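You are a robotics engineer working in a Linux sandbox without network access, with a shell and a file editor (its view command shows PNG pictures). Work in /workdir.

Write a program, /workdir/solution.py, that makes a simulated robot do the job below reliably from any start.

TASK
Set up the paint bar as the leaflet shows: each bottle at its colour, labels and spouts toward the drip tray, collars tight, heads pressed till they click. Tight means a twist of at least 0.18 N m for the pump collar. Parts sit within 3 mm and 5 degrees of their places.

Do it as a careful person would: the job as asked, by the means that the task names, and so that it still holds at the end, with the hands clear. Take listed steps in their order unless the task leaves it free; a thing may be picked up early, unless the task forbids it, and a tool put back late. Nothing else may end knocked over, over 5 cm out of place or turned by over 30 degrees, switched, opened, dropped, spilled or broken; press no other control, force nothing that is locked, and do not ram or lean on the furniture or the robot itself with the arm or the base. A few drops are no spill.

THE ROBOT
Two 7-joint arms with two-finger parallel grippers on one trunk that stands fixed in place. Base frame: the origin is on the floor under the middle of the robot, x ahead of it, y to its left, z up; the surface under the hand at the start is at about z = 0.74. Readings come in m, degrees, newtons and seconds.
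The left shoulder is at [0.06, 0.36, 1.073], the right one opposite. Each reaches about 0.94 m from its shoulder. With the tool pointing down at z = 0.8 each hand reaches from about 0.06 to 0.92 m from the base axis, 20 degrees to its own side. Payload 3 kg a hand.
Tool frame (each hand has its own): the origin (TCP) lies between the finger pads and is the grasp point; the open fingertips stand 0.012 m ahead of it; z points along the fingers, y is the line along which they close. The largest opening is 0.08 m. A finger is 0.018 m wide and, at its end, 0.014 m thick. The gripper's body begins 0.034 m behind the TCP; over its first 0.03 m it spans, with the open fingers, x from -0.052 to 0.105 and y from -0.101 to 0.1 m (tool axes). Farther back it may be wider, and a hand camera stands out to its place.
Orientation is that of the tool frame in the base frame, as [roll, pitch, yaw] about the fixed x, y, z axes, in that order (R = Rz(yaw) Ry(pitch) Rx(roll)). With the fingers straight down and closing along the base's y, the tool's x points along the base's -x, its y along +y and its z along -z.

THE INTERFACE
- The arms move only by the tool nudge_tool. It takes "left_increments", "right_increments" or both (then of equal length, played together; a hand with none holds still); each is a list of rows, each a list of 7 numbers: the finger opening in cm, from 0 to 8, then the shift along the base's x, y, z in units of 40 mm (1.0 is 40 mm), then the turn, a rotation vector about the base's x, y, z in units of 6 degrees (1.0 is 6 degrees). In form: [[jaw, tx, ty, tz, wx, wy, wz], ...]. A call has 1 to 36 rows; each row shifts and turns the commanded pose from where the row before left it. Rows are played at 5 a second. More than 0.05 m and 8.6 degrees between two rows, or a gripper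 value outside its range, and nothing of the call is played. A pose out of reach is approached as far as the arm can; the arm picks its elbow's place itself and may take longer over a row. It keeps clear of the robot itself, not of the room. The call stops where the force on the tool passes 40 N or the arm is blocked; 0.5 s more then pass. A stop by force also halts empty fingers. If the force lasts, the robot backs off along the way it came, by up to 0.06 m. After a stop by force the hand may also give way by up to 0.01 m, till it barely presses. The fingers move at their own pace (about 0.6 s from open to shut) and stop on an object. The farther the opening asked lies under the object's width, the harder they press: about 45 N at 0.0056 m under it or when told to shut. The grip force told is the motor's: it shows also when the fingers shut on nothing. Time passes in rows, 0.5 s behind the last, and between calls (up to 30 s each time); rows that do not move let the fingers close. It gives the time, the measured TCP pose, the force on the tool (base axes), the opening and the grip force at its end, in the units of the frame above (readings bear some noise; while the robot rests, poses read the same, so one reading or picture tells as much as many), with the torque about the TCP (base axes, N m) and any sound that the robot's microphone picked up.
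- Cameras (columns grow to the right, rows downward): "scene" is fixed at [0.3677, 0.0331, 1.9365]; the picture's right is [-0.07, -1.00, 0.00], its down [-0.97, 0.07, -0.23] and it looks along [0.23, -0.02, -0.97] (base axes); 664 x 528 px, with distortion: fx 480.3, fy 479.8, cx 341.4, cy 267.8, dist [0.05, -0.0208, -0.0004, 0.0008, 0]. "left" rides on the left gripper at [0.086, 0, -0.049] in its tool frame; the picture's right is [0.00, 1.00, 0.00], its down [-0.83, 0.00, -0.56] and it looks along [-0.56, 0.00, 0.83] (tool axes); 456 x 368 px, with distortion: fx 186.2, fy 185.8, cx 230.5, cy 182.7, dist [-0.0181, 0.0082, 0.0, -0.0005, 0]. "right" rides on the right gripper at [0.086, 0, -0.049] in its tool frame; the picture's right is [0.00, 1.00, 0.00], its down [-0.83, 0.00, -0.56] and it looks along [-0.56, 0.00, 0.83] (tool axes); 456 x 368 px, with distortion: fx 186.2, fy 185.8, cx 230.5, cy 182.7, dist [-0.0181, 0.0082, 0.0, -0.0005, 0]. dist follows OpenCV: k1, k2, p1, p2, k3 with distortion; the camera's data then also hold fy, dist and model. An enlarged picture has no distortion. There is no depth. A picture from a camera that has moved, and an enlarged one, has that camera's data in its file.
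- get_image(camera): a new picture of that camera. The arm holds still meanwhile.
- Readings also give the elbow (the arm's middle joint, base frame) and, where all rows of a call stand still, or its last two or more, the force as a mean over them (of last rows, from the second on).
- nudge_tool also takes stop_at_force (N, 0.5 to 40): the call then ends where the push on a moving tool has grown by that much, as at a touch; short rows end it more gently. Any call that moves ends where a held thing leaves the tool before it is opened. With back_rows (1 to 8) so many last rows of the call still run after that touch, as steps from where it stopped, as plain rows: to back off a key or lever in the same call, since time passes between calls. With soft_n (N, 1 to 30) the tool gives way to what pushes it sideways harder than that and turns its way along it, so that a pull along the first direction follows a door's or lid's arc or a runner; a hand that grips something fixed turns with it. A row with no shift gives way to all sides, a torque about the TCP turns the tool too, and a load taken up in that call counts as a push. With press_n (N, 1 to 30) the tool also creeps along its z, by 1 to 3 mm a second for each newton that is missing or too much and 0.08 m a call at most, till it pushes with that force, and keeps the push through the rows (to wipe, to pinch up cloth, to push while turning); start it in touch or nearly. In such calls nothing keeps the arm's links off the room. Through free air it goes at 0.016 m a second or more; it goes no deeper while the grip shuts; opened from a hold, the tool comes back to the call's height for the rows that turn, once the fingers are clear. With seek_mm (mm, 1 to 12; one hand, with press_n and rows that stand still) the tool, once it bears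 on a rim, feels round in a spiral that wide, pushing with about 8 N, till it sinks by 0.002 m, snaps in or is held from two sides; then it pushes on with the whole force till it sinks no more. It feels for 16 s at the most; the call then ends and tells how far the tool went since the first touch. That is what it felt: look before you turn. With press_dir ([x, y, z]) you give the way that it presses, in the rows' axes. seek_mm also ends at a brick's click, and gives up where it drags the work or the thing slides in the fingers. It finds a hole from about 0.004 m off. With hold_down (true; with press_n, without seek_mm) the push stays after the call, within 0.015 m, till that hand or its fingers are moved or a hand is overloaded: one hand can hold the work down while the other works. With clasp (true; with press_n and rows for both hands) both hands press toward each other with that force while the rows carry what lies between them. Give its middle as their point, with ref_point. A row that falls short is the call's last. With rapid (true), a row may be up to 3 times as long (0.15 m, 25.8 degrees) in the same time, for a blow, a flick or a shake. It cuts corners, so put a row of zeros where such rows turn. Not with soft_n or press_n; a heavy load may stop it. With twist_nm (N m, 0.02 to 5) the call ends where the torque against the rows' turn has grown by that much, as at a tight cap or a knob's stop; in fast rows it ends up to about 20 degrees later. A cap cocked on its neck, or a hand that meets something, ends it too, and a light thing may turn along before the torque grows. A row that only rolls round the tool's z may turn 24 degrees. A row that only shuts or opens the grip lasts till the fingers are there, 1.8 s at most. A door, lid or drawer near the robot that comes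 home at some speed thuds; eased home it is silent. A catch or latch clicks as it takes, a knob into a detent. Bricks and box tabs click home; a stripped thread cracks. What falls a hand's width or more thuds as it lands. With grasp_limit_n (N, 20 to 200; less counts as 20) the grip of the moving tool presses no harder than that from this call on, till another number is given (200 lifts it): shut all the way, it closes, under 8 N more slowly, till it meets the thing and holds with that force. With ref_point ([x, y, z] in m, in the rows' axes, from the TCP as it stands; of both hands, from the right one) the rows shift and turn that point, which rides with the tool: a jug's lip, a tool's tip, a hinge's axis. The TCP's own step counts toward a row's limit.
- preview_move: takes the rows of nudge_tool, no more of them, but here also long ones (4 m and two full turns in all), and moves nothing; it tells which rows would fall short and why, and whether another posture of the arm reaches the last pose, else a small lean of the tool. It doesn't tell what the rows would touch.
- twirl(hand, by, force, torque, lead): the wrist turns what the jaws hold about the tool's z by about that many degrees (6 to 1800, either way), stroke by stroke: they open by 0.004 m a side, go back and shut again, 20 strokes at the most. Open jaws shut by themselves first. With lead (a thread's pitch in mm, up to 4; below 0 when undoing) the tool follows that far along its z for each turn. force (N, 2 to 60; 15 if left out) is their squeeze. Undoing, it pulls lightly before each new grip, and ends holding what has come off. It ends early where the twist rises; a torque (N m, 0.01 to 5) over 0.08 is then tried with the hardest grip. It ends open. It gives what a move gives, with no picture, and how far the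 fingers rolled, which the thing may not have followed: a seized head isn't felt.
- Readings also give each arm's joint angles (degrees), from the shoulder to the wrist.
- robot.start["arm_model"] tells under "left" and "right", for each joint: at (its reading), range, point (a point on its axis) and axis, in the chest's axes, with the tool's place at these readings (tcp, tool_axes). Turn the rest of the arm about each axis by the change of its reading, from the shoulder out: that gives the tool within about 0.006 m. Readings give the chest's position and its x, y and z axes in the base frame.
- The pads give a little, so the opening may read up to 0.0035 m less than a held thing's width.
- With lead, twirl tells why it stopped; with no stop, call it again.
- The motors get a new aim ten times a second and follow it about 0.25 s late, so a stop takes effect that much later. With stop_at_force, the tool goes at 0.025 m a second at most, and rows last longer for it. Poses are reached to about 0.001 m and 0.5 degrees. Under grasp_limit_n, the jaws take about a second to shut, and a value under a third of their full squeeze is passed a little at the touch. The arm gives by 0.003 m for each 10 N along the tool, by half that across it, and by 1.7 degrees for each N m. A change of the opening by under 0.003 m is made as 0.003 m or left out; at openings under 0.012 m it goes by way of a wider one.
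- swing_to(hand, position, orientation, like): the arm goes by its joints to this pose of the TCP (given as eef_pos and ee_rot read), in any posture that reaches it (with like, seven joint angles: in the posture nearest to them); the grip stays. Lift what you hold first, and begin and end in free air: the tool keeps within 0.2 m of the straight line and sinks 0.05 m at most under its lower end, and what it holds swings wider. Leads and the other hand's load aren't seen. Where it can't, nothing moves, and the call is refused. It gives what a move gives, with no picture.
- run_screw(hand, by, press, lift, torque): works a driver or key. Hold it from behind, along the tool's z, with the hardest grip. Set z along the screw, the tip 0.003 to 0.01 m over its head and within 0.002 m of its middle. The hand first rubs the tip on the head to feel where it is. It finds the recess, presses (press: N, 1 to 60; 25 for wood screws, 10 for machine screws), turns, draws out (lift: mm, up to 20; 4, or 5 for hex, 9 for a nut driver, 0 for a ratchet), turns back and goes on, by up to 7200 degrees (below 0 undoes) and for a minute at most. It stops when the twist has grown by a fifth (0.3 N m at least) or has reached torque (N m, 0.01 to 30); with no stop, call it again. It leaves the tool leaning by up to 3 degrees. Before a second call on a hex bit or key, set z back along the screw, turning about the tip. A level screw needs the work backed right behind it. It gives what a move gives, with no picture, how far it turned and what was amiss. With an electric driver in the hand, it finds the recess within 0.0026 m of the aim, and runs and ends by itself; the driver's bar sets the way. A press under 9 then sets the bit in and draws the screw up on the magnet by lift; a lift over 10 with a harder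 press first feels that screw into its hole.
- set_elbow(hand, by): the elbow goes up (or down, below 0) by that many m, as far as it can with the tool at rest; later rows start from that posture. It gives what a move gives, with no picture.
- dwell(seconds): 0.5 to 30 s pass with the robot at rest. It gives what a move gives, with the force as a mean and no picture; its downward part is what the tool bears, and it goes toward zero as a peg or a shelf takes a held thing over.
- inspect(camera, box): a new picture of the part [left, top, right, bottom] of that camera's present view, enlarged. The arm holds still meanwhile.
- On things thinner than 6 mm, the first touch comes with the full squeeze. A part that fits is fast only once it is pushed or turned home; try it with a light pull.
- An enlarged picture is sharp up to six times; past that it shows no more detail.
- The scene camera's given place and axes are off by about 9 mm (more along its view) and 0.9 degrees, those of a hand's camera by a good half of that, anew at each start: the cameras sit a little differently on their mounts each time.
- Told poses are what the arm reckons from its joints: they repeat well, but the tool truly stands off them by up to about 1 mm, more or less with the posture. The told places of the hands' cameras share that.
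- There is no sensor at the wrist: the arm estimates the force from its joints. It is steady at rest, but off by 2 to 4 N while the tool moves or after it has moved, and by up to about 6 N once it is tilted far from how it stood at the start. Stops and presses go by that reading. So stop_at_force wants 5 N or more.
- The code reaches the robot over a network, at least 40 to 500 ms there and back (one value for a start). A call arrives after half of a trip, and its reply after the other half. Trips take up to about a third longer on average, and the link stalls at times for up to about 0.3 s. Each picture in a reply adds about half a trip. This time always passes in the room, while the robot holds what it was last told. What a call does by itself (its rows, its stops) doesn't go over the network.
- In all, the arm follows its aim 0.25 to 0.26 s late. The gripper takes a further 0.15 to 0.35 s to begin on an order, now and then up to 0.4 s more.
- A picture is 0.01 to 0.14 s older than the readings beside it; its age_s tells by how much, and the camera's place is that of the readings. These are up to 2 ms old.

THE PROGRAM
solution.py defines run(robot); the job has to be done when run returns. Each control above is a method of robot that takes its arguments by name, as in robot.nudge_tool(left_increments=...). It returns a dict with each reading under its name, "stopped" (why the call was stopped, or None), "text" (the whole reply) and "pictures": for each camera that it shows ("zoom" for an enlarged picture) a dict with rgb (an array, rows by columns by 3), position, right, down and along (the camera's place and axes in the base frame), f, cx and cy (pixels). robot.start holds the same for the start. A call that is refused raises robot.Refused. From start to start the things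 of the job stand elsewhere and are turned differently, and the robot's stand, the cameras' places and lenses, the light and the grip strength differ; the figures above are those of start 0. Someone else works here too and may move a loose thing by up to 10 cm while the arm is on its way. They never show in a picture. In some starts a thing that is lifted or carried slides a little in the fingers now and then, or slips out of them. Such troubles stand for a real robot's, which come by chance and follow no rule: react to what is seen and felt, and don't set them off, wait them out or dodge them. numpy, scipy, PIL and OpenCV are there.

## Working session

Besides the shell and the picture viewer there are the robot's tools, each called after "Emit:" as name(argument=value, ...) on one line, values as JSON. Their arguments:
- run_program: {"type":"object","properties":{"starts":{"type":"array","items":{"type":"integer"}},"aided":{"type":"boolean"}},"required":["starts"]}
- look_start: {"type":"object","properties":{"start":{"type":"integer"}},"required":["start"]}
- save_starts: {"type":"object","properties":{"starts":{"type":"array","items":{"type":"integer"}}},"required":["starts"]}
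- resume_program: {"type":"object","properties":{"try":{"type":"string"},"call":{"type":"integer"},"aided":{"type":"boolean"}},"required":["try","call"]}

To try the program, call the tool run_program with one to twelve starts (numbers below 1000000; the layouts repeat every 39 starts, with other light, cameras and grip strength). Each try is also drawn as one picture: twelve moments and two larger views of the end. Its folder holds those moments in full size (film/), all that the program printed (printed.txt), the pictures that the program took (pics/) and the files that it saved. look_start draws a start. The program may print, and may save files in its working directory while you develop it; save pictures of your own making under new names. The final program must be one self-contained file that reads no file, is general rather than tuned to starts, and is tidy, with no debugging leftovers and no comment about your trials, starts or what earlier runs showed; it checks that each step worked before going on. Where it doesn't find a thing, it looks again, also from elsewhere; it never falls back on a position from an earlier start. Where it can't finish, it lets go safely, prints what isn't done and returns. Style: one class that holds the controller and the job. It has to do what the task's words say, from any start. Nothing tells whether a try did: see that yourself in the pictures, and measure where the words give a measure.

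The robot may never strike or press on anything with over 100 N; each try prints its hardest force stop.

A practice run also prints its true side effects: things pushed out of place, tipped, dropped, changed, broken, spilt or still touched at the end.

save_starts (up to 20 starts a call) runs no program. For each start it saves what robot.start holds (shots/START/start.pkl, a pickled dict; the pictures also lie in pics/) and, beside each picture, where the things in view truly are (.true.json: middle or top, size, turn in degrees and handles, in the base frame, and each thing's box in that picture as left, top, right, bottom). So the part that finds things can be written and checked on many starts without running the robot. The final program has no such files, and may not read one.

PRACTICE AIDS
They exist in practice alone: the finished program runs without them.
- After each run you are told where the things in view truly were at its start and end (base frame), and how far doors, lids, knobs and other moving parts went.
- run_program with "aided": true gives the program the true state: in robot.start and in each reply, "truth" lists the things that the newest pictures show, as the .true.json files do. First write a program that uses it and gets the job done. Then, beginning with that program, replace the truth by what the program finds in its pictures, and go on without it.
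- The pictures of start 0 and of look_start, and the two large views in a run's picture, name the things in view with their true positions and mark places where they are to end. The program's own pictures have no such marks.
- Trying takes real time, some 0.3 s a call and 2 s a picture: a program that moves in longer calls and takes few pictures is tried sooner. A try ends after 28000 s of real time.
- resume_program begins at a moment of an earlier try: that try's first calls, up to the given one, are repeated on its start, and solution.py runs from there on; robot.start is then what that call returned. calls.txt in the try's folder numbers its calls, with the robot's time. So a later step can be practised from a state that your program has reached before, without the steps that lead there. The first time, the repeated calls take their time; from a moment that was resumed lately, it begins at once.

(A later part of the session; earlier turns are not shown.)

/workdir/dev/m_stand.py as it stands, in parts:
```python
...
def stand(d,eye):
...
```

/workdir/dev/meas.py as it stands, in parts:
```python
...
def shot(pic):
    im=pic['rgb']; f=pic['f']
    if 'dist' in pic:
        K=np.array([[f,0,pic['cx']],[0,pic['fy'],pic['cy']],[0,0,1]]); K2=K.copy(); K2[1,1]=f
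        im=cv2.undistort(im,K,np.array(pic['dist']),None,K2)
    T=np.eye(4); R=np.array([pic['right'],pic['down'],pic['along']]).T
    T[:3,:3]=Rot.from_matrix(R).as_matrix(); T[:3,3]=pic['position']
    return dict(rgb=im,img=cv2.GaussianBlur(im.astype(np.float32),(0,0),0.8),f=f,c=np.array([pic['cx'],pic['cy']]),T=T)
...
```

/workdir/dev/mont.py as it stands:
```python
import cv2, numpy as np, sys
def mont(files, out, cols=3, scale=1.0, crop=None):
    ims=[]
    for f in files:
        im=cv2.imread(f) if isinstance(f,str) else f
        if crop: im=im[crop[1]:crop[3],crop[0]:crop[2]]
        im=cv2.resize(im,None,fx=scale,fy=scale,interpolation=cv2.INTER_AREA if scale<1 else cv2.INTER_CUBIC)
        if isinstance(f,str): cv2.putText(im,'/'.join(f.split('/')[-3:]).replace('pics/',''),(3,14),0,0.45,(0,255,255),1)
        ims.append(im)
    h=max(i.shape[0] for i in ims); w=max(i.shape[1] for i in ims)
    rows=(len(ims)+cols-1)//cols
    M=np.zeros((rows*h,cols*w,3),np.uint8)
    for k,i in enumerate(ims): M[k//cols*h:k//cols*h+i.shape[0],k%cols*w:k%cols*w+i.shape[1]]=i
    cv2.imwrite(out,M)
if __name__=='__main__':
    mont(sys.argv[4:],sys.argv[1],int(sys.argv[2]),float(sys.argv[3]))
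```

Emit:
run_program(starts=[79,80,82,84,86,88,91,93,96,97], aided=true)

```text
start 79: the program ran to its end; ended at 49 s after 23 calls; force stops 0; side effects: none; picture: runs/012_start79/film.png
truly, at the start (base frame, m): paint bar stand middle [0.523, 0.002, 0.761], turned -178.0 degrees; square yellow paint bottle middle [0.443, 0.186, 0.796], turned 75.0 degrees; pump barrel middle [0.87, -0.153, 0.813], turned -64.0 degrees; square blue paint bottle middle [0.703, 0.192, 0.796], turned -26.0 degrees; pump barrel middle [0.901, -0.216, 0.813], turned -64.0 degrees; square green paint bottle middle [0.58, 0.237, 0.796], turned -68.0 degrees; pump barrel middle [0.931, -0.279, 0.813], turned -64.0 degrees; drip tray middle [0.799, 0.243, 0.748], turned -89.0 degrees; steel grate middle [0.586, 0.362, 0.752], turned -176.0 degrees; pump collar middle [0.56, -0.18, 0.748], turned -35.0 degrees; pump head middle [0.776, -0.199, 0.774], turned -64.0 degrees; pump collar middle [0.533, -0.272, 0.748], turned -135.0 degrees; pump head middle [0.806, -0.262, 0.774], turned -64.0 degrees; pump collar middle [0.639, -0.476, 0.748], turned 87.0 degrees; pump head middle [0.837, -0.325, 0.774], turned -64.0 degrees; paint bar leaflet middle [0.951, 0.283, 0.873], turned -87.0 degrees
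truly, at the end (base frame, m): paint bar stand middle [0.523, 0.002, 0.761], turned -178.0 degrees; square yellow paint bottle middle [0.443, 0.186, 0.796], turned 75.0 degrees; pump barrel middle [0.87, -0.153, 0.813], turned -64.0 degrees; square blue paint bottle middle [0.703, 0.192, 0.796], turned -26.0 degrees; pump barrel middle [0.901, -0.216, 0.813], turned -64.0 degrees; square green paint bottle middle [0.58, 0.237, 0.796], turned -68.0 degrees; pump barrel middle [0.931, -0.279, 0.813], turned -64.0 degrees; drip tray middle [0.799, 0.243, 0.748], turned -89.0 degrees; steel grate middle [0.586, 0.362, 0.752], turned -176.0 degrees; pump collar middle [0.56, -0.18, 0.748], turned -35.0 degrees; pump head middle [0.776, -0.199, 0.774], turned -64.0 degrees; pump collar middle [0.533, -0.272, 0.748], turned -135.0 degrees; pump head middle [0.806, -0.262, 0.774], turned -64.0 degrees; pump collar middle [0.639, -0.476, 0.748], turned 87.0 degrees; pump head middle [0.837, -0.325, 0.774], turned -64.0 degrees

start 80: the program ran to its end; ended at 41 s after 23 calls; force stops 0; side effects: none; picture: runs/012_start80/film.png
truly, at the start (base frame, m): paint bar stand middle [0.696, 0.084, 0.761], turned 100.0 degrees; square yellow paint bottle middle [0.597, 0.335, 0.796], turned 11.0 degrees; pump barrel middle [0.853, -0.114, 0.813], turned -65.0 degrees; square blue paint bottle middle [0.553, 0.432, 0.796], turned -168.0 degrees; pump barrel middle [0.883, -0.177, 0.813], turned -65.0 degrees; square green paint bottle middle [0.468, 0.329, 0.796], turned 4.0 degrees; pump barrel middle [0.913, -0.241, 0.813], turned -65.0 degrees; drip tray middle [0.792, 0.422, 0.748], turned -92.0 degrees; steel grate middle [0.695, 0.423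, 0.752], turned -79.0 degrees; pump collar middle [0.504, 0.08, 0.748], turned -31.0 degrees; pump head middle [0.758, -0.159, 0.774], turned -65.0 degrees; pump collar middle [0.585, -0.147, 0.748], turned -76.0 degrees; pump head middle [0.788, -0.222, 0.774], turned -65.0 degrees; pump collar middle [0.718, -0.355, 0.752], turned -32.0 degrees; pump head middle [0.818, -0.286, 0.774], turned -65.0 degrees; paint bar leaflet middle [0.96, 0.307, 0.873], turned -90.0 degrees
truly, at the end (base frame, m): paint bar stand middle [0.696, 0.084, 0.761], turned 100.0 degrees; square yellow paint bottle middle [0.597, 0.335, 0.796], turned 11.0 degrees; pump barrel middle [0.853, -0.114, 0.813], turned -65.0 degrees; square blue paint bottle middle [0.553, 0.432, 0.796], turned -168.0 degrees; pump barrel middle [0.883, -0.177, 0.813], turned -65.0 degrees; square green paint bottle middle [0.468, 0.329, 0.796], turned 4.0 degrees; pump barrel middle [0.913, -0.241, 0.813], turned -65.0 degrees; drip tray middle [0.792, 0.422, 0.748], turned -92.0 degrees; steel grate middle [0.695, 0.423, 0.752], turned -79.0 degrees; pump collar middle [0.504, 0.08, 0.748], turned -31.0 degrees; pump head middle [0.758, -0.159, 0.774], turned -65.0 degrees; pump collar middle [0.585, -0.147, 0.748], turned -76.0 degrees; pump head middle [0.788, -0.222, 0.774], turned -65.0 degrees; pump collar middle [0.718, -0.355, 0.752], turned -32.0 degrees; pump head middle [0.818, -0.286, 0.774], turned -65.0 degrees

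start 82: the program ran to its end; ended at 42 s after 23 calls; force stops 0; side effects: none; picture: runs/012_start82/film.png
truly, at the start (base frame, m): paint bar stand middle [0.743, 0.047, 0.761], turned -85.0 degrees; square yellow paint bottle middle [0.63, 0.319, 0.796], turned -5.0 degrees; pump barrel middle [0.812, -0.206, 0.813], turned -97.0 degrees; square blue paint bottle middle [0.515, 0.387, 0.796], turned 37.0 degrees; pump barrel middle [0.803, -0.275, 0.813], turned -97.0 degrees; square green paint bottle middle [0.61, 0.236, 0.796], turned 12.0 degrees; pump barrel middle [0.795, -0.345, 0.813], turned -97.0 degrees; drip tray middle [0.762, 0.332, 0.748], turned -90.0 degrees; steel grate middle [0.568, 0.075, 0.752], turned 125.0 degrees; pump collar middle [0.587, -0.072, 0.748], turned 58.0 degrees; pump head middle [0.707, -0.193, 0.774], turned -97.0 degrees; pump collar middle [0.414, -0.166, 0.748], turned -154.0 degrees; pump head middle [0.699, -0.262, 0.774], turned -97.0 degrees; pump collar middle [0.599, -0.371, 0.753], turned 106.0 degrees; pump head middle [0.69, -0.332, 0.774], turned -97.0 degrees; drying board middle [0.711, -0.264, 0.788], turned -97.0 degrees
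truly, at the end (base frame, m): paint bar stand middle [0.743, 0.047, 0.761], turned -85.0 degrees; square yellow paint bottle middle [0.63, 0.319, 0.796], turned -5.0 degrees; pump barrel middle [0.812, -0.206, 0.813], turned -97.0 degrees; square blue paint bottle middle [0.515, 0.387, 0.796], turned 37.0 degrees; pump barrel middle [0.803, -0.275, 0.813], turned -97.0 degrees; square green paint bottle middle [0.61, 0.236, 0.796], turned 12.0 degrees; pump barrel middle [0.795, -0.345, 0.813], turned -97.0 degrees; drip tray middle [0.762, 0.332, 0.748], turned -90.0 degrees; steel grate middle [0.568, 0.075, 0.752], turned 125.0 degrees; pump collar middle [0.587, -0.072, 0.748], turned 58.0 degrees; pump head middle [0.707, -0.193, 0.774], turned -97.0 degrees; pump collar middle [0.414, -0.166, 0.748], turned -154.0 degrees; pump head middle [0.699, -0.262, 0.774], turned -97.0 degrees; pump collar middle [0.599, -0.371, 0.753], turned 106.0 degrees; pump head middle [0.69, -0.332, 0.774], turned -97.0 degrees

start 84: the program ran to its end; ended at 47 s after 23 calls; force stops 0; side effects: none; picture: runs/012_start84/film.png
truly, at the start (base frame, m): paint bar stand middle [0.753, 0.008, 0.761], turned -180.0 degrees; square yellow paint bottle middle [0.614, 0.184, 0.796], turned 58.0 degrees; pump barrel middle [0.806, -0.13, 0.813], turned -83.0 degrees; square blue paint bottle middle [0.61, 0.37, 0.796], turned -116.0 degrees; pump barrel middle [0.815, -0.2, 0.813], turned -83.0 degrees; square green paint bottle middle [0.766, 0.198, 0.796], turned -146.0 degrees; pump barrel middle [0.824, -0.269, 0.813], turned -83.0 degrees; drip tray middle [0.766, 0.42, 0.748], turned -89.0 degrees; steel grate middle [0.478, 0.519, 0.752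], turned 20.0 degrees; pump collar middle [0.617, -0.135, 0.754], turned 19.0 degrees; pump head middle [0.702, -0.143, 0.774], turned -83.0 degrees; pump collar middle [0.543, -0.249, 0.748], turned -167.0 degrees; pump head middle [0.711, -0.213, 0.774], turned -83.0 degrees; pump collar middle [0.646, -0.406, 0.748], turned 32.0 degrees; pump head middle [0.719, -0.282, 0.774], turned -83.0 degrees; drying board middle [0.723, -0.211, 0.788], turned -83.0 degrees
truly, at the end (base frame, m): paint bar stand middle [0.753, 0.008, 0.761], turned -180.0 degrees; square yellow paint bottle middle [0.614, 0.184, 0.796], turned 58.0 degrees; pump barrel middle [0.806, -0.13, 0.813], turned -83.0 degrees; square blue paint bottle middle [0.61, 0.37, 0.796], turned -116.0 degrees; pump barrel middle [0.815, -0.2, 0.813], turned -83.0 degrees; square green paint bottle middle [0.766, 0.198, 0.796], turned -146.0 degrees; pump barrel middle [0.824, -0.269, 0.813], turned -83.0 degrees; drip tray middle [0.766, 0.42, 0.748], turned -89.0 degrees; steel grate middle [0.478, 0.519, 0.752], turned 20.0 degrees; pump collar middle [0.617, -0.135, 0.754], turned 19.0 degrees; pump head middle [0.702, -0.143, 0.774], turned -83.0 degrees; pump collar middle [0.543, -0.249, 0.748], turned -167.0 degrees; pump head middle [0.711, -0.213, 0.774], turned -83.0 degrees; pump collar middle [0.646, -0.406, 0.748], turned 32.0 degrees; pump head middle [0.719, -0.282, 0.774], turned -83.0 degrees

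start 86: the program ran to its end; ended at 43 s after 23 calls; force stops 0; side effects: none; picture: runs/012_start86/film.png
truly, at the start (base frame, m): paint bar stand middle [0.763, -0.017, 0.761], turned 180.0 degrees; square yellow paint bottle middle [0.629, 0.368, 0.796], turned -39.0 degrees; pump barrel middle [0.878, -0.157, 0.813], turned -70.0 degrees; square blue paint bottle middle [0.436, 0.318, 0.796], turned 133.0 degrees; pump barrel middle [0.902, -0.223, 0.813], turned -70.0 degrees; square green paint bottle middle [0.729, 0.202, 0.796], turned -65.0 degrees; pump barrel middle [0.927, -0.289, 0.813], turned -70.0 degrees; drip tray middle [0.832, 0.326, 0.748], turned -90.0 degrees; steel grate middle [0.759, 0.378, 0.752], turned 84.0 degrees; pump collar middle [0.571, -0.039, 0.748], turned -50.0 degrees; pump head middle [0.779, -0.194, 0.774], turned -70.0 degrees; pump collar middle [0.597, -0.131, 0.748], turned 127.0 degrees; pump head middle [0.804, -0.26, 0.774], turned -70.0 degrees; pump collar middle [0.544, -0.334, 0.748], turned 27.0 degrees; pump head middle [0.828, -0.325, 0.774], turned -70.0 degrees; drying board middle [0.816, -0.255, 0.788], turned -70.0 degrees
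truly, at the end (base frame, m): paint bar stand middle [0.763, -0.017, 0.761], turned 180.0 degrees; square yellow paint bottle middle [0.629, 0.368, 0.796], turned -39.0 degrees; pump barrel middle [0.878, -0.157, 0.813], turned -70.0 degrees; square blue paint bottle middle [0.436, 0.318, 0.796], turned 133.0 degrees; pump barrel middle [0.902, -0.223, 0.813], turned -70.0 degrees; square green paint bottle middle [0.729, 0.202, 0.796], turned -65.0 degrees; pump barrel middle [0.927, -0.289, 0.813], turned -70.0 degrees; drip tray middle [0.832, 0.326, 0.748], turned -90.0 degrees; steel grate middle [0.759, 0.378, 0.752], turned 84.0 degrees; pump collar middle [0.571, -0.039, 0.748], turned -50.0 degrees; pump head middle [0.779, -0.194, 0.774], turned -70.0 degrees; pump collar middle [0.597, -0.131, 0.748], turned 127.0 degrees; pump head middle [0.804, -0.26, 0.774], turned -70.0 degrees; pump collar middle [0.544, -0.334, 0.748], turned 27.0 degrees; pump head middle [0.828, -0.325, 0.774], turned -70.0 degrees

start 88: the program ran to its end; ended at 46 s after 23 calls; force stops 0; side effects: none; picture: runs/012_start88/film.png
truly, at the start (base frame, m): paint bar stand middle [0.881, -0.118, 0.761], turned -171.0 degrees; square yellow paint bottle middle [0.5, 0.171, 0.796], turned -60.0 degrees; pump barrel middle [0.658, -0.179, 0.813], turned -113.0 degrees; square blue paint bottle middle [0.549, 0.298, 0.796], turned -16.0 degrees; pump barrel middle [0.631, -0.244, 0.813], turned -113.0 degrees; square green paint bottle middle [0.725, 0.047, 0.796], turned -112.0 degrees; pump barrel middle [0.604, -0.308, 0.813], turned -113.0 degrees; drip tray middle [0.81, 0.254, 0.748], turned -89.0 degrees; steel grate middle [0.7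, 0.278, 0.752], turned -70.0 degrees; pump collar middle [0.584, -0.084, 0.752], turned 49.0 degrees; pump head middle [0.561, -0.138, 0.774], turned -113.0 degrees; pump collar middle [0.438, -0.177, 0.754], turned 29.0 degrees; pump head middle [0.534, -0.203, 0.774], turned -113.0 degrees; pump collar middle [0.55, -0.421, 0.748], turned -3.0 degrees; pump head middle [0.507, -0.268, 0.774], turned -113.0 degrees; drying board middle [0.545, -0.208, 0.788], turned -113.0 degrees
truly, at the end (base frame, m): paint bar stand middle [0.881, -0.118, 0.761], turned -171.0 degrees; square yellow paint bottle middle [0.5, 0.171, 0.796], turned -60.0 degrees; pump barrel middle [0.658, -0.179, 0.813], turned -113.0 degrees; square blue paint bottle middle [0.549, 0.298, 0.796], turned -16.0 degrees; pump barrel middle [0.631, -0.244, 0.813], turned -113.0 degrees; square green paint bottle middle [0.725, 0.047, 0.796], turned -112.0 degrees; pump barrel middle [0.604, -0.308, 0.813], turned -113.0 degrees; drip tray middle [0.81, 0.254, 0.748], turned -89.0 degrees; steel grate middle [0.7, 0.278, 0.752], turned -70.0 degrees; pump collar middle [0.584, -0.084, 0.752], turned 49.0 degrees; pump head middle [0.561, -0.138, 0.774], turned -113.0 degrees; pump collar middle [0.438, -0.177, 0.754], turned 29.0 degrees; pump head middle [0.534, -0.203, 0.774], turned -113.0 degrees; pump collar middle [0.55, -0.421, 0.748], turned -3.0 degrees; pump head middle [0.507, -0.268, 0.774], turned -113.0 degrees

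start 91: the program ran to its end; ended at 45 s after 23 calls; force stops 0; side effects: none; picture: runs/012_start91/film.png
truly, at the start (base frame, m): paint bar stand middle [0.729, 0.068, 0.761], turned -55.0 degrees; square yellow paint bottle middle [0.468, 0.361, 0.796], turned 107.0 degrees; pump barrel middle [0.809, -0.216, 0.813], turned -97.0 degrees; square blue paint bottle middle [0.575, 0.467, 0.796], turned 151.0 degrees; pump barrel middle [0.8, -0.286, 0.813], turned -97.0 degrees; square green paint bottle middle [0.562, 0.267, 0.796], turned -30.0 degrees; pump barrel middle [0.791, -0.355, 0.813], turned -97.0 degrees; drip tray middle [0.774, 0.346, 0.748], turned -101.0 degrees; steel grate middle [0.668, 0.357, 0.752], turned 77.0 degrees; pump collar middle [0.554, -0.027, 0.748], turned 35.0 degrees; pump head middle [0.705, -0.203, 0.774], turned -97.0 degrees; pump collar middle [0.463, -0.153, 0.748], turned -39.0 degrees; pump head middle [0.696, -0.272, 0.774], turned -97.0 degrees; pump collar middle [0.617, -0.287, 0.754], turned 164.0 degrees; pump head middle [0.687, -0.342, 0.774], turned -97.0 degrees; drying board middle [0.709, -0.274, 0.788], turned -97.0 degrees
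truly, at the end (base frame, m): paint bar stand middle [0.729, 0.068, 0.761], turned -55.0 degrees; square yellow paint bottle middle [0.468, 0.361, 0.796], turned 107.0 degrees; pump barrel middle [0.809, -0.216, 0.813], turned -97.0 degrees; square blue paint bottle middle [0.575, 0.467, 0.796], turned 151.0 degrees; pump barrel middle [0.8, -0.286, 0.813], turned -97.0 degrees; square green paint bottle middle [0.562, 0.267, 0.796], turned -30.0 degrees; pump barrel middle [0.791, -0.355, 0.813], turned -97.0 degrees; drip tray middle [0.774, 0.346, 0.748], turned -101.0 degrees; steel grate middle [0.668, 0.357, 0.752], turned 77.0 degrees; pump collar middle [0.554, -0.027, 0.748], turned 35.0 degrees; pump head middle [0.705, -0.203, 0.774], turned -97.0 degrees; pump collar middle [0.463, -0.153, 0.748], turned -39.0 degrees; pump head middle [0.696, -0.272, 0.774], turned -97.0 degrees; pump collar middle [0.617, -0.287, 0.754], turned 164.0 degrees; pump head middle [0.687, -0.342, 0.774], turned -97.0 degrees

start 93: the program ran to its end; ended at 40 s after 23 calls; force stops 0; side effects: none; picture: runs/012_start93/film.png
truly, at the start (base frame, m): paint bar stand middle [0.644, 0.132, 0.761], turned -64.0 degrees; square yellow paint bottle middle [0.492, 0.383, 0.796], turned 71.0 degrees; pump barrel middle [0.834, -0.111, 0.813], turned -93.0 degrees; square blue paint bottle middle [0.482, 0.505, 0.796], turned -63.0 degrees; pump barrel middle [0.831, -0.181, 0.813], turned -93.0 degrees; square green paint bottle middle [0.605, 0.323, 0.796], turned -73.0 degrees; pump barrel middle [0.827, -0.251, 0.813], turned -93.0 degrees; drip tray middle [0.782, 0.487, 0.748], turned -62.0 degrees; steel grate middle [0.608, 0.512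, 0.752], turned -84.0 degrees; pump collar middle [0.479, -0.028, 0.748], turned -78.0 degrees; pump head middle [0.729, -0.106, 0.774], turned -93.0 degrees; pump collar middle [0.651, -0.132, 0.754], turned -3.0 degrees; pump head middle [0.725, -0.176, 0.774], turned -93.0 degrees; pump collar middle [0.638, -0.295, 0.753], turned -42.0 degrees; pump head middle [0.722, -0.246, 0.774], turned -93.0 degrees; drying board middle [0.738, -0.176, 0.788], turned -93.0 degrees
truly, at the end (base frame, m): paint bar stand middle [0.644, 0.132, 0.761], turned -64.0 degrees; square yellow paint bottle middle [0.492, 0.383, 0.796], turned 71.0 degrees; pump barrel middle [0.834, -0.111, 0.813], turned -93.0 degrees; square blue paint bottle middle [0.482, 0.505, 0.796], turned -63.0 degrees; pump barrel middle [0.831, -0.181, 0.813], turned -93.0 degrees; square green paint bottle middle [0.605, 0.323, 0.796], turned -73.0 degrees; pump barrel middle [0.827, -0.251, 0.813], turned -93.0 degrees; drip tray middle [0.782, 0.487, 0.748], turned -62.0 degrees; steel grate middle [0.608, 0.512, 0.752], turned -84.0 degrees; pump collar middle [0.479, -0.028, 0.748], turned -78.0 degrees; pump head middle [0.729, -0.106, 0.774], turned -93.0 degrees; pump collar middle [0.651, -0.132, 0.754], turned -3.0 degrees; pump head middle [0.725, -0.176, 0.774], turned -93.0 degrees; pump collar middle [0.638, -0.295, 0.753], turned -42.0 degrees; pump head middle [0.722, -0.246, 0.774], turned -93.0 degrees

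start 96: the program ran to its end; ended at 48 s after 23 calls; force stops 0; side effects: none; picture: runs/012_start96/film.png
truly, at the start (base frame, m): paint bar stand middle [0.864, -0.02, 0.761], turned 172.0 degrees; square yellow paint bottle middle [0.48, 0.171, 0.796], turned 116.0 degrees; pump barrel middle [0.785, -0.17, 0.813], turned -90.0 degrees; square blue paint bottle middle [0.668, 0.35, 0.796], turned 37.0 degrees; pump barrel middle [0.785, -0.24, 0.813], turned -90.0 degrees; square green paint bottle middle [0.564, 0.246, 0.796], turned -9.0 degrees; pump barrel middle [0.785, -0.31, 0.813], turned -90.0 degrees; drip tray middle [0.774, 0.345, 0.748], turned -87.0 degrees; steel grate middle [0.65, 0.145, 0.752], turned -170.0 degrees; pump collar middle [0.488, -0.148, 0.748], turned 88.0 degrees; pump head middle [0.68, -0.17, 0.774], turned -90.0 degrees; pump collar middle [0.435, -0.218, 0.748], turned 83.0 degrees; pump head middle [0.68, -0.24, 0.774], turned -90.0 degrees; pump collar middle [0.765, -0.429, 0.748], turned -23.0 degrees; pump head middle [0.68, -0.31, 0.774], turned -90.0 degrees; drying board middle [0.693, -0.24, 0.788], turned -90.0 degrees
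truly, at the end (base frame, m): paint bar stand middle [0.864, -0.02, 0.761], turned 172.0 degrees; square yellow paint bottle middle [0.48, 0.171, 0.796], turned 116.0 degrees; pump barrel middle [0.785, -0.17, 0.813], turned -90.0 degrees; square blue paint bottle middle [0.668, 0.35, 0.796], turned 37.0 degrees; pump barrel middle [0.785, -0.24, 0.813], turned -90.0 degrees; square green paint bottle middle [0.564, 0.246, 0.796], turned -9.0 degrees; pump barrel middle [0.785, -0.31, 0.813], turned -90.0 degrees; drip tray middle [0.774, 0.345, 0.748], turned -87.0 degrees; steel grate middle [0.65, 0.145, 0.752], turned -170.0 degrees; pump collar middle [0.488, -0.148, 0.748], turned 88.0 degrees; pump head middle [0.68, -0.17, 0.774], turned -90.0 degrees; pump collar middle [0.435, -0.218, 0.748], turned 83.0 degrees; pump head middle [0.68, -0.24, 0.774], turned -90.0 degrees; pump collar middle [0.765, -0.429, 0.748], turned -23.0 degrees; pump head middle [0.68, -0.31, 0.774], turned -90.0 degrees

start 97: the program ran to its end; ended at 40 s after 23 calls; force stops 0; side effects: none; picture: runs/012_start97/film.png
truly, at the start (base frame, m): paint bar stand middle [0.583, 0.163, 0.761], turned -82.0 degrees; square yellow paint bottle middle [0.514, 0.407, 0.796], turned 146.0 degrees; pump barrel middle [0.828, -0.122, 0.813], turned -104.0 degrees; square blue paint bottle middle [0.602, 0.509, 0.796], turned 2.0 degrees; pump barrel middle [0.81, -0.19, 0.813], turned -104.0 degrees; square green paint bottle middle [0.606, 0.377, 0.796], turned 64.0 degrees; pump barrel middle [0.793, -0.257, 0.813], turned -104.0 degrees; drip tray middle [0.796, 0.51, 0.748], turned 73.0 degrees; steel grate middle [0.695, 0.428, 0.752], turned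 93.0 degrees; pump collar middle [0.691, -0.032, 0.753], turned 173.0 degrees; pump head middle [0.726, -0.095, 0.774], turned -104.0 degrees; pump collar middle [0.455, -0.01, 0.748], turned 95.0 degrees; pump head middle [0.708, -0.163, 0.774], turned -104.0 degrees; pump collar middle [0.574, -0.23, 0.753], turned -166.0 degrees; pump head middle [0.691, -0.231, 0.774], turned -104.0 degrees; drying board middle [0.721, -0.166, 0.788], turned -104.0 degrees
truly, at the end (base frame, m): paint bar stand middle [0.583, 0.163, 0.761], turned -82.0 degrees; square yellow paint bottle middle [0.514, 0.407, 0.796], turned 146.0 degrees; pump barrel middle [0.828, -0.122, 0.813], turned -104.0 degrees; square blue paint bottle middle [0.602, 0.509, 0.796], turned 2.0 degrees; pump barrel middle [0.81, -0.19, 0.813], turned -104.0 degrees; square green paint bottle middle [0.606, 0.377, 0.796], turned 64.0 degrees; pump barrel middle [0.793, -0.257, 0.813], turned -104.0 degrees; drip tray middle [0.796, 0.51, 0.748], turned 73.0 degrees; steel grate middle [0.695, 0.428, 0.752], turned 93.0 degrees; pump collar middle [0.691, -0.032, 0.753], turned 173.0 degrees; pump head middle [0.726, -0.095, 0.774], turned -104.0 degrees; pump collar middle [0.455, -0.01, 0.748], turned 95.0 degrees; pump head middle [0.708, -0.163, 0.774], turned -104.0 degrees; pump collar middle [0.574, -0.23, 0.753], turned -166.0 degrees; pump head middle [0.691, -0.231, 0.774], turned -104.0 degrees
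```

```bash
cd /workdir; python3 - <<'E'
import pickle,sys
sys.path.insert(0,'dev')
from mont import mont
ims=[]
for s in (88,93):
    L=pickle.load(open(f'runs/012_start{s}/log.pkl','rb'))
    ims+=[l['pic']['rgb'][...,::-1].copy() for l in L[:8]]
mont(ims,'dev/m1.png',4,0.85)
E
```

```text
(no output)
```

View /workdir/dev/m1.png

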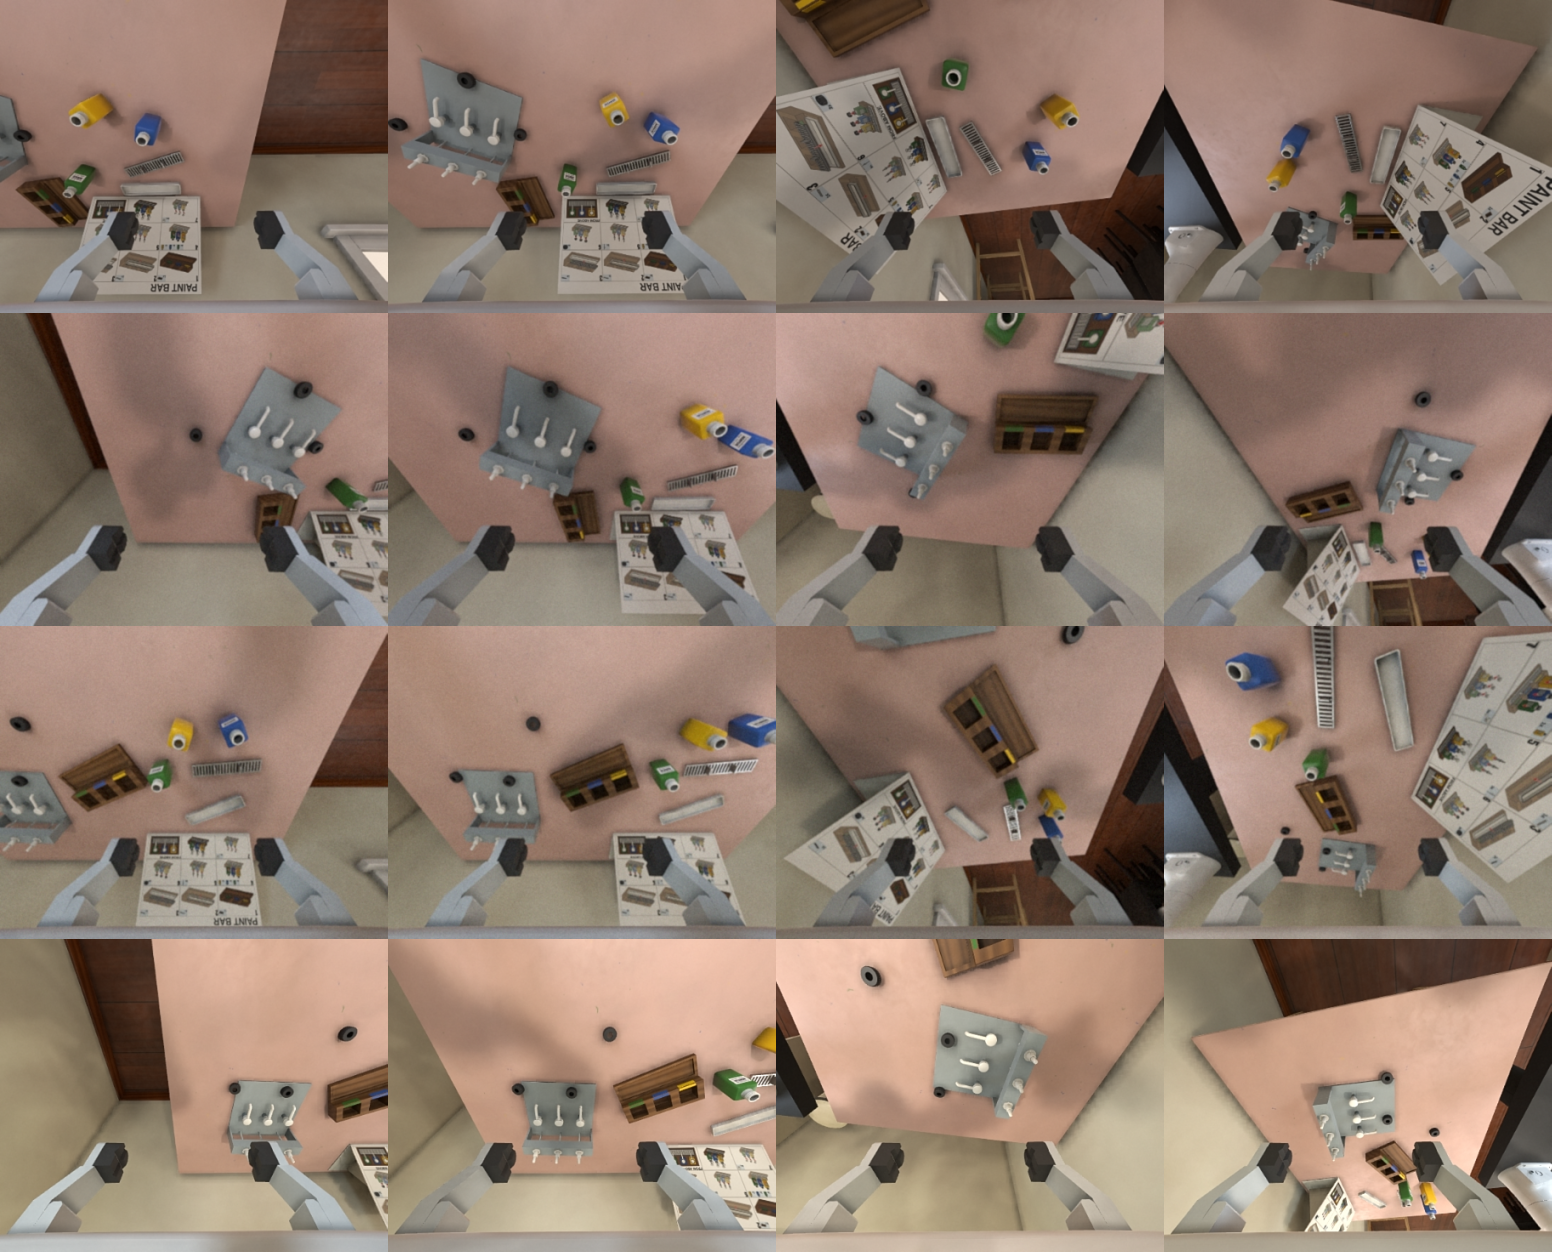

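```bash
cd /workdir; cat > dev/truth.py <<'E'
import numpy as np, pickle, json, glob
from scipy.spatial.transform import Rotation as Rot
def kind_of(n):
    for k in('stand','tray','grate','barrel','collar','head','board','leaflet','yellow','blue','green'):
        if k in n: return k
OFF=dict(stand=(0,0,21),tray=(0,0,8),grate=(0,0,12.5),yellow=(0,0,56),blue=(0,0,56),green=(0,0,56),barrel=(0,0,-22.5),collar=(0,0,8.5),head=(0,-25,14),board=(0,0,48),leaflet=(0,0,133))
def tpose(t):
    k=kind_of(t['name']); T=np.eye(4); T[:3,:3]=Rot.from_euler('z',t['yaw'],degrees=True).as_matrix()
    T[:3,3]=np.array(t['centre'])*1000-T[:3,:3]@OFF[k]; return T
def merge(lists):
    out=[]
    for L in lists:
        for t in L or []:
            if not any(o['name']==t['name'] and np.linalg.norm(np.subtract(o['centre'],t['centre']))<.01 for o in out): out.append(t)
    return out
def surveys():
    for f in sorted(glob.glob('/workdir/runs/012_start*/log.pkl')):
        L=pickle.load(open(f,'rb')); yield f.split('/')[-2],[l for l in L if l['tag']=='survey'],merge([l['truth'] for l in L])
def starts():
    for s in list(range(20))+list(range(39,59)):
        st=pickle.load(open(f'/workdir/shots/{s}/start.pkl','rb'))
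        T=merge([json.load(open(f'/workdir/shots/{s}/pics/000_{c}.true.json'))['things'] for c in('scene','left','right')])
        yield s,[dict(cam=h,pic=st['pictures'][h],pose=(np.array(st[h+'_eef_pos']),Rot.from_euler('xyz',st[h+'_ee_rot'],degrees=True).as_matrix())) for h in('left','right')],T
E
cat > dev/stats.py <<'E'
from truth import *
import cv2, matplotlib; matplotlib.use('Agg'); import matplotlib.pyplot as plt
def grid(xs,ys,z): return np.array([(x,y,z) for x in xs for y in ys],float)
PTS={'stand':[('wood',grid(np.linspace(-100,100,9),[-45,-25],10)),('wood',grid([-110,-37,37,110],[20,50],42)),('pocket',grid([-74,0,74],[34],30))],
'tray':[('white',grid(np.linspace(-90,90,9),[-8,8],6))],'grate':[('grate',grid(np.linspace(-90,90,19),[-8,8],9))],
'collar':[('black',grid([-6,6],[-6,6],12))],'board':[('board',grid([-90,-35,35,90],[-90,-60,-30],6))],
'head':[('white2',grid([0],[0],26))],'leaflet':[('paper',np.array([(x,-96+0.51*z,z) for x in np.linspace(-180,180,9) for z in (30,90,150)]))]}
for c in('yellow','blue','green'): PTS[c]=[(c,np.array([(0,0,z) for z in(25,40,60)],float))]
D={}; tabs=[]
for name,L,T in list(surveys())+list(starts()):
    for l in L:
        p=l['pic']; im=cv2.GaussianBlur(p['rgb'].astype(np.float32),(0,0),1.0); R=np.array([p['right'],p['down'],p['along']])
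        def look(P):
            Q=(P/1000-p['position'])@R.T; uv=Q[:,:2]/Q[:,2:]*p['f']+[p['cx']-.5,p['cy']-.5]
            k=(Q[:,2]>0.1)&(Q[:,2]<.55)&(uv>3).all(1)&(uv<[452,235]).all(1); uv=uv[k].round().astype(int); return im[uv[:,1],uv[:,0]]
        tb=look(grid(np.arange(330,850,10),np.arange(-520,520,10),740))
        if len(tb)<200: continue
        def feat(c):
            g=np.log(c+12); return np.c_[g.mean(1),g[:,0]-g[:,1],g[:,2]-g[:,1]]
        t=np.median(feat(tb),0); tabs.append(t)
        D.setdefault('table',[]).append((feat(tb)-t)[::40])
        for th in T:
            k=kind_of(th['name']); M=tpose(th)
            for c,P in PTS.get(k,[]): D.setdefault(c,[]).append(feat(look(P@M[:3,:3].T+M[:3,3]))-t)
tabs=np.array(tabs); print('table',np.percentile(tabs,[0,5,50,95,100],axis=0).round(2).T)
fig,ax=plt.subplots(1,3,figsize=(18,7))
col=dict(table='pink',wood='brown',pocket='darkred',white='cyan',grate='gray',black='k',board='teal',white2='m',paper='olive',yellow='gold',blue='b',green='g')
for c,v in D.items():
    v=np.vstack(v); print(c,len(v),np.percentile(v,[5,16,50,84,95],axis=0).round(2).T.tolist()); v=v[np.random.permutation(len(v))[:700]]
    ax[0].plot(v[:,1],v[:,2],'.',ms=3,c=col[c],label=c); ax[1].plot(v[:,1],v[:,0],'.',ms=3,c=col[c]); ax[2].plot(v[:,2],v[:,0],'.',ms=3,c=col[c])
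ax[0].legend(); plt.tight_layout(); plt.savefig('m1.png',dpi=80)
E
cd dev; python3 stats.py 2>&1 | tail -20
```

```text
Traceback (most recent call last):
  File "/workdir/dev/stats.py", line 2, in <module>
    import cv2, matplotlib; matplotlib.use('Agg'); import matplotlib.pyplot as plt
    ^^^^^^^^^^^^^^^^^^^^^^
ModuleNotFoundError: No module named 'matplotlib'
```

```bash
cd /workdir/dev; python3 - <<'E'
s=open('stats.py').read()
s=s.replace("import cv2, matplotlib; matplotlib.use('Agg'); import matplotlib.pyplot as plt","import cv2")
s=s[:s.index("fig,ax")]+'''
col=dict(table=(255,150,200),wood=(150,80,0),pocket=(255,0,0),white=(0,220,220),grate=(130,130,130),black=(0,0,0),board=(0,110,130),white2=(200,0,255),paper=(150,160,0),yellow=(255,200,0),blue=(0,0,255),green=(0,170,0))
im=np.full((600,1500,3),255,np.uint8)
for k in range(3):
    for g in np.arange(-2,2,.5):
        cv2.line(im,(int(500*k+250+g*200),0),(int(500*k+250+g*200),600),(225,225,225)) if abs(g)<1.25 else 0
for g in np.arange(-2,2,.5): cv2.line(im,(0,int(250-g*200)),(1500,int(250-g*200)),(225,225,225))
for c,v in D.items():
    v=np.vstack(v); print(c,len(v),np.percentile(v,[5,16,50,84,95],axis=0).round(2).T.tolist()); v=v[np.random.permutation(len(v))[:500]]
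    for k,(i,j) in enumerate(((1,2),(1,0),(2,0))):
        for p in v: cv2.circle(im,(int(500*k+250+p[i]*200),int(250-p[j]*200)),1,col[c][::-1],-1)
cv2.imwrite('m1.png',im)
'''
open('stats.py','w').write(s)
E
python3 stats.py
```

```text
table [[ 4.38  4.7   4.88  5.02  5.26]
 [ 0.14  0.17  0.2   0.25  0.32]
 [-0.17 -0.15 -0.11 -0.08 -0.05]]
table 11504 [[-0.71, -0.28, -0.0, 0.15, 0.23], [-0.24, -0.14, 0.0, 0.02, 0.1], [-0.26, -0.02, -0.0, 0.03, 0.08]]
wood 2836 [[-0.89, -0.76, -0.61, -0.46, -0.34], [0.03, 0.07, 0.1, 0.12, 0.14], [-0.33, -0.29, -0.25, -0.2, -0.14]]
pocket 327 [[-1.71, -1.48, -1.25, -1.06, -0.94], [0.0, 0.05, 0.1, 0.14, 0.16], [-0.33, -0.28, -0.22, -0.14, -0.07]]
yellow 254 [[-0.61, -0.45, -0.29, -0.01, 0.26], [-0.17, -0.11, 0.01, 0.06, 0.1], [-1.62, -1.53, -1.25, -0.09, 0.05]]
blue 240 [[-0.7, -0.61, -0.44, -0.25, 0.09], [-0.61, -0.6, -0.53, -0.29, -0.16], [0.08, 0.3, 0.58, 0.63, 0.66]]
green 284 [[-0.93, -0.82, -0.6, 0.01, 0.26], [-0.66, -0.64, -0.55, -0.21, -0.16], [-0.59, -0.56, -0.47, 0.0, 0.07]]
white 1148 [[-0.07, 0.01, 0.12, 0.22, 0.29], [-0.19, -0.18, -0.17, -0.15, -0.14], [0.0, 0.01, 0.03, 0.05, 0.06]]
grate 3358 [[-0.69, -0.54, -0.34, -0.1, 0.12], [-0.17, -0.16, -0.14, -0.11, -0.09], [-0.01, -0.0, 0.02, 0.04, 0.06]]
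black 1208 [[-1.66, -1.25, -0.93, -0.66, -0.37], [-0.2, -0.18, -0.15, -0.07, -0.03], [0.01, 0.03, 0.05, 0.08, 0.09]]
white2 303 [[0.08, 0.17, 0.29, 0.36, 0.43], [-0.2, -0.19, -0.18, -0.17, -0.16], [0.03, 0.04, 0.05, 0.06, 0.07]]
paper 377 [[-0.64, -0.39, 0.1, 0.21, 0.28], [-0.18, -0.16, -0.15, -0.14, -0.1], [-0.01, 0.01, 0.03, 0.04, 0.07]]
board 1217 [[-0.27, -0.17, -0.06, 0.04, 0.11], [-0.26, -0.25, -0.23, -0.22, -0.19], [0.06, 0.07, 0.08, 0.09, 0.1]]
```

View /workdir/dev/m1.png

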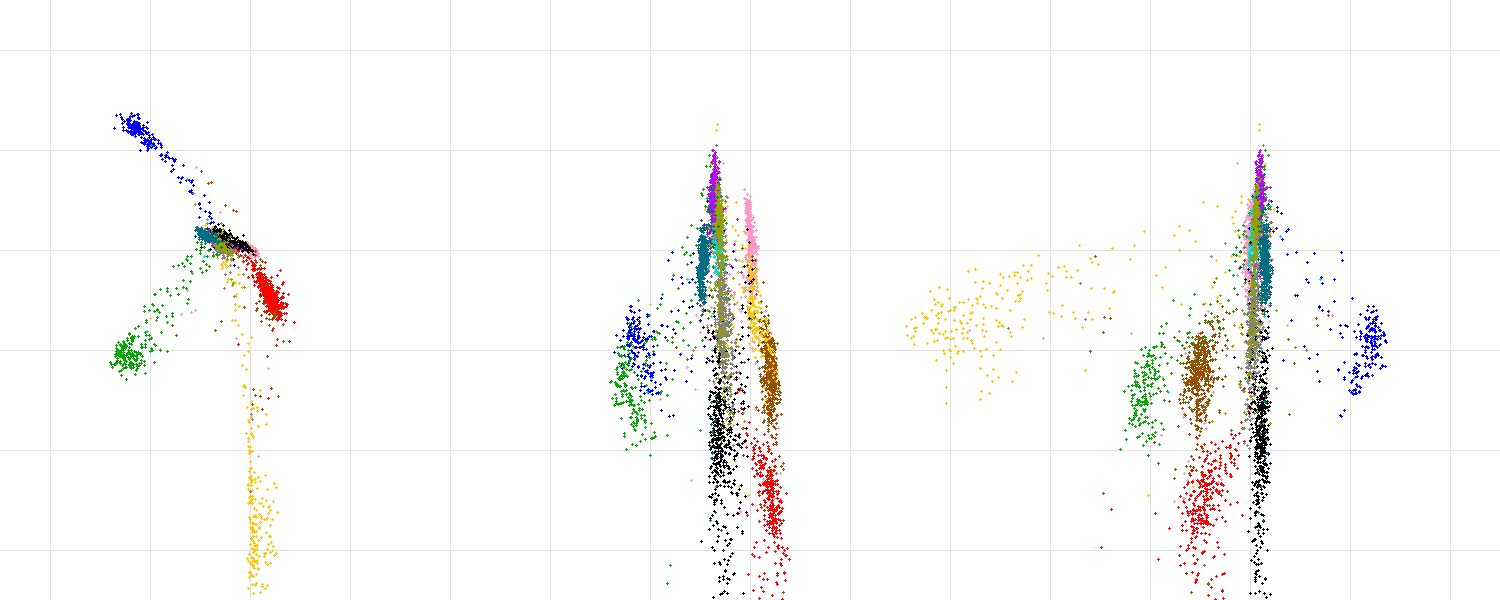

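```bash
cd /workdir; cat dev/m_stand.py | head -30; python3 - <<'E'
import pickle,sys
sys.path.insert(0,'dev')
from mont import mont
L=pickle.load(open('runs/005_start0/log.pkl','rb'))
print(pickle.load(open('dev/stand.pkl','rb'))[1])
mont([L[i]['pic']['rgb'][...,::-1].copy() for i in (26,31,10,15,20,24,37,40,44,48,51,14)],'dev/m1.png',4,0.9)
E
```

```text
from meas import *
L=pickle.load(open('../runs/005_start0/log.pkl','rb'))
def stand(d,eye):
    l,w,H,h=d['l'],d['w'],d['H'],d['h']; yb=d['yb']; p=d['p']; q=d['q']; yc=d['yc']
    ed=rect(-l,l,yb,w,H,30,10)+[seg([-l,-w,h],[l,-w,h],30),seg([-l,-w,h],[-l,yb,h],8),seg([l,-w,h],[l,yb,h],8)]
    ed+=rect(-l,l,-w,w,0,30,16)
    ed+=[seg([-d['rl'],d['r0'],h],[d['rl'],d['r0'],h],30)]+[seg([s*d['rl'],d['r0'],h],[s*d['rl'],yb-4,h],8) for s in(-1,1)]
    sol=[box(-l,l,-w,w,0,4),box(-l,l,-w,d['r0'],0,h),box(-l,-d['rl'],-w,yb,0,h),box(d['rl'],l,-w,yb,0,h),box(-l,l,yb,w,0,H)]
    for k in(-1,0,1):
        ed+=rect(k*p-q,k*p+q,yc-q,yc+q,H,8,8)+rect(k*p-d['s'],k*p+d['s'],d['s0'],d['s1'],H,8,2)
    return ed,sol
dims=dict(l=118,w=70,H=42,h=14,yb=-6,p=76,q=25.5,yc=33,rl=109.5,r0=-62,s=23,s0=-4,s1=4)
if __name__=='__main__':
    S=[l for l in L if l['tag']=='stand']; shots=[shot(l['pic']) for l in S]; cams=[l['cam'] for l in S]
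    m={'left':np.zeros(6),'right':np.zeros(6)}
    pose,d,m,o=solve(shots,cams,stand,dims,[],[725,-70,740,0,0,74],m,('left','right'),ws=(14,12,10,8,6))
    pose,d,m,o=solve(shots,cams,stand,dims,[k for k in dims if k not in()],pose,m,('left','right'),ws=(8,6,5,4,3,2,2),draw=[0,4,13,17],fit_off=True)
    pickle.dump((pose,d,m,o),open('stand.pkl','wb'))
{'l': np.float64(117.79275855921416), 'w': np.float64(69.8111809172713), 'H': np.float64(41.636678041801176), 'h': np.float64(15.896904687183602), 'yb': np.float64(-1.5434794509456244), 'p': np.float64(73.9856012584555), 'q': np.float64(24.935720418591224), 'yc': np.float64(34.22394858593629), 'rl': np.float64(109.1705433900486), 'r0': np.float64(-62.91745002871471), 's': np.float64(22.17804500975906), 's0': np.float64(-1.4364978347076969), 's1': np.float64(7.0087858710343465)}
```

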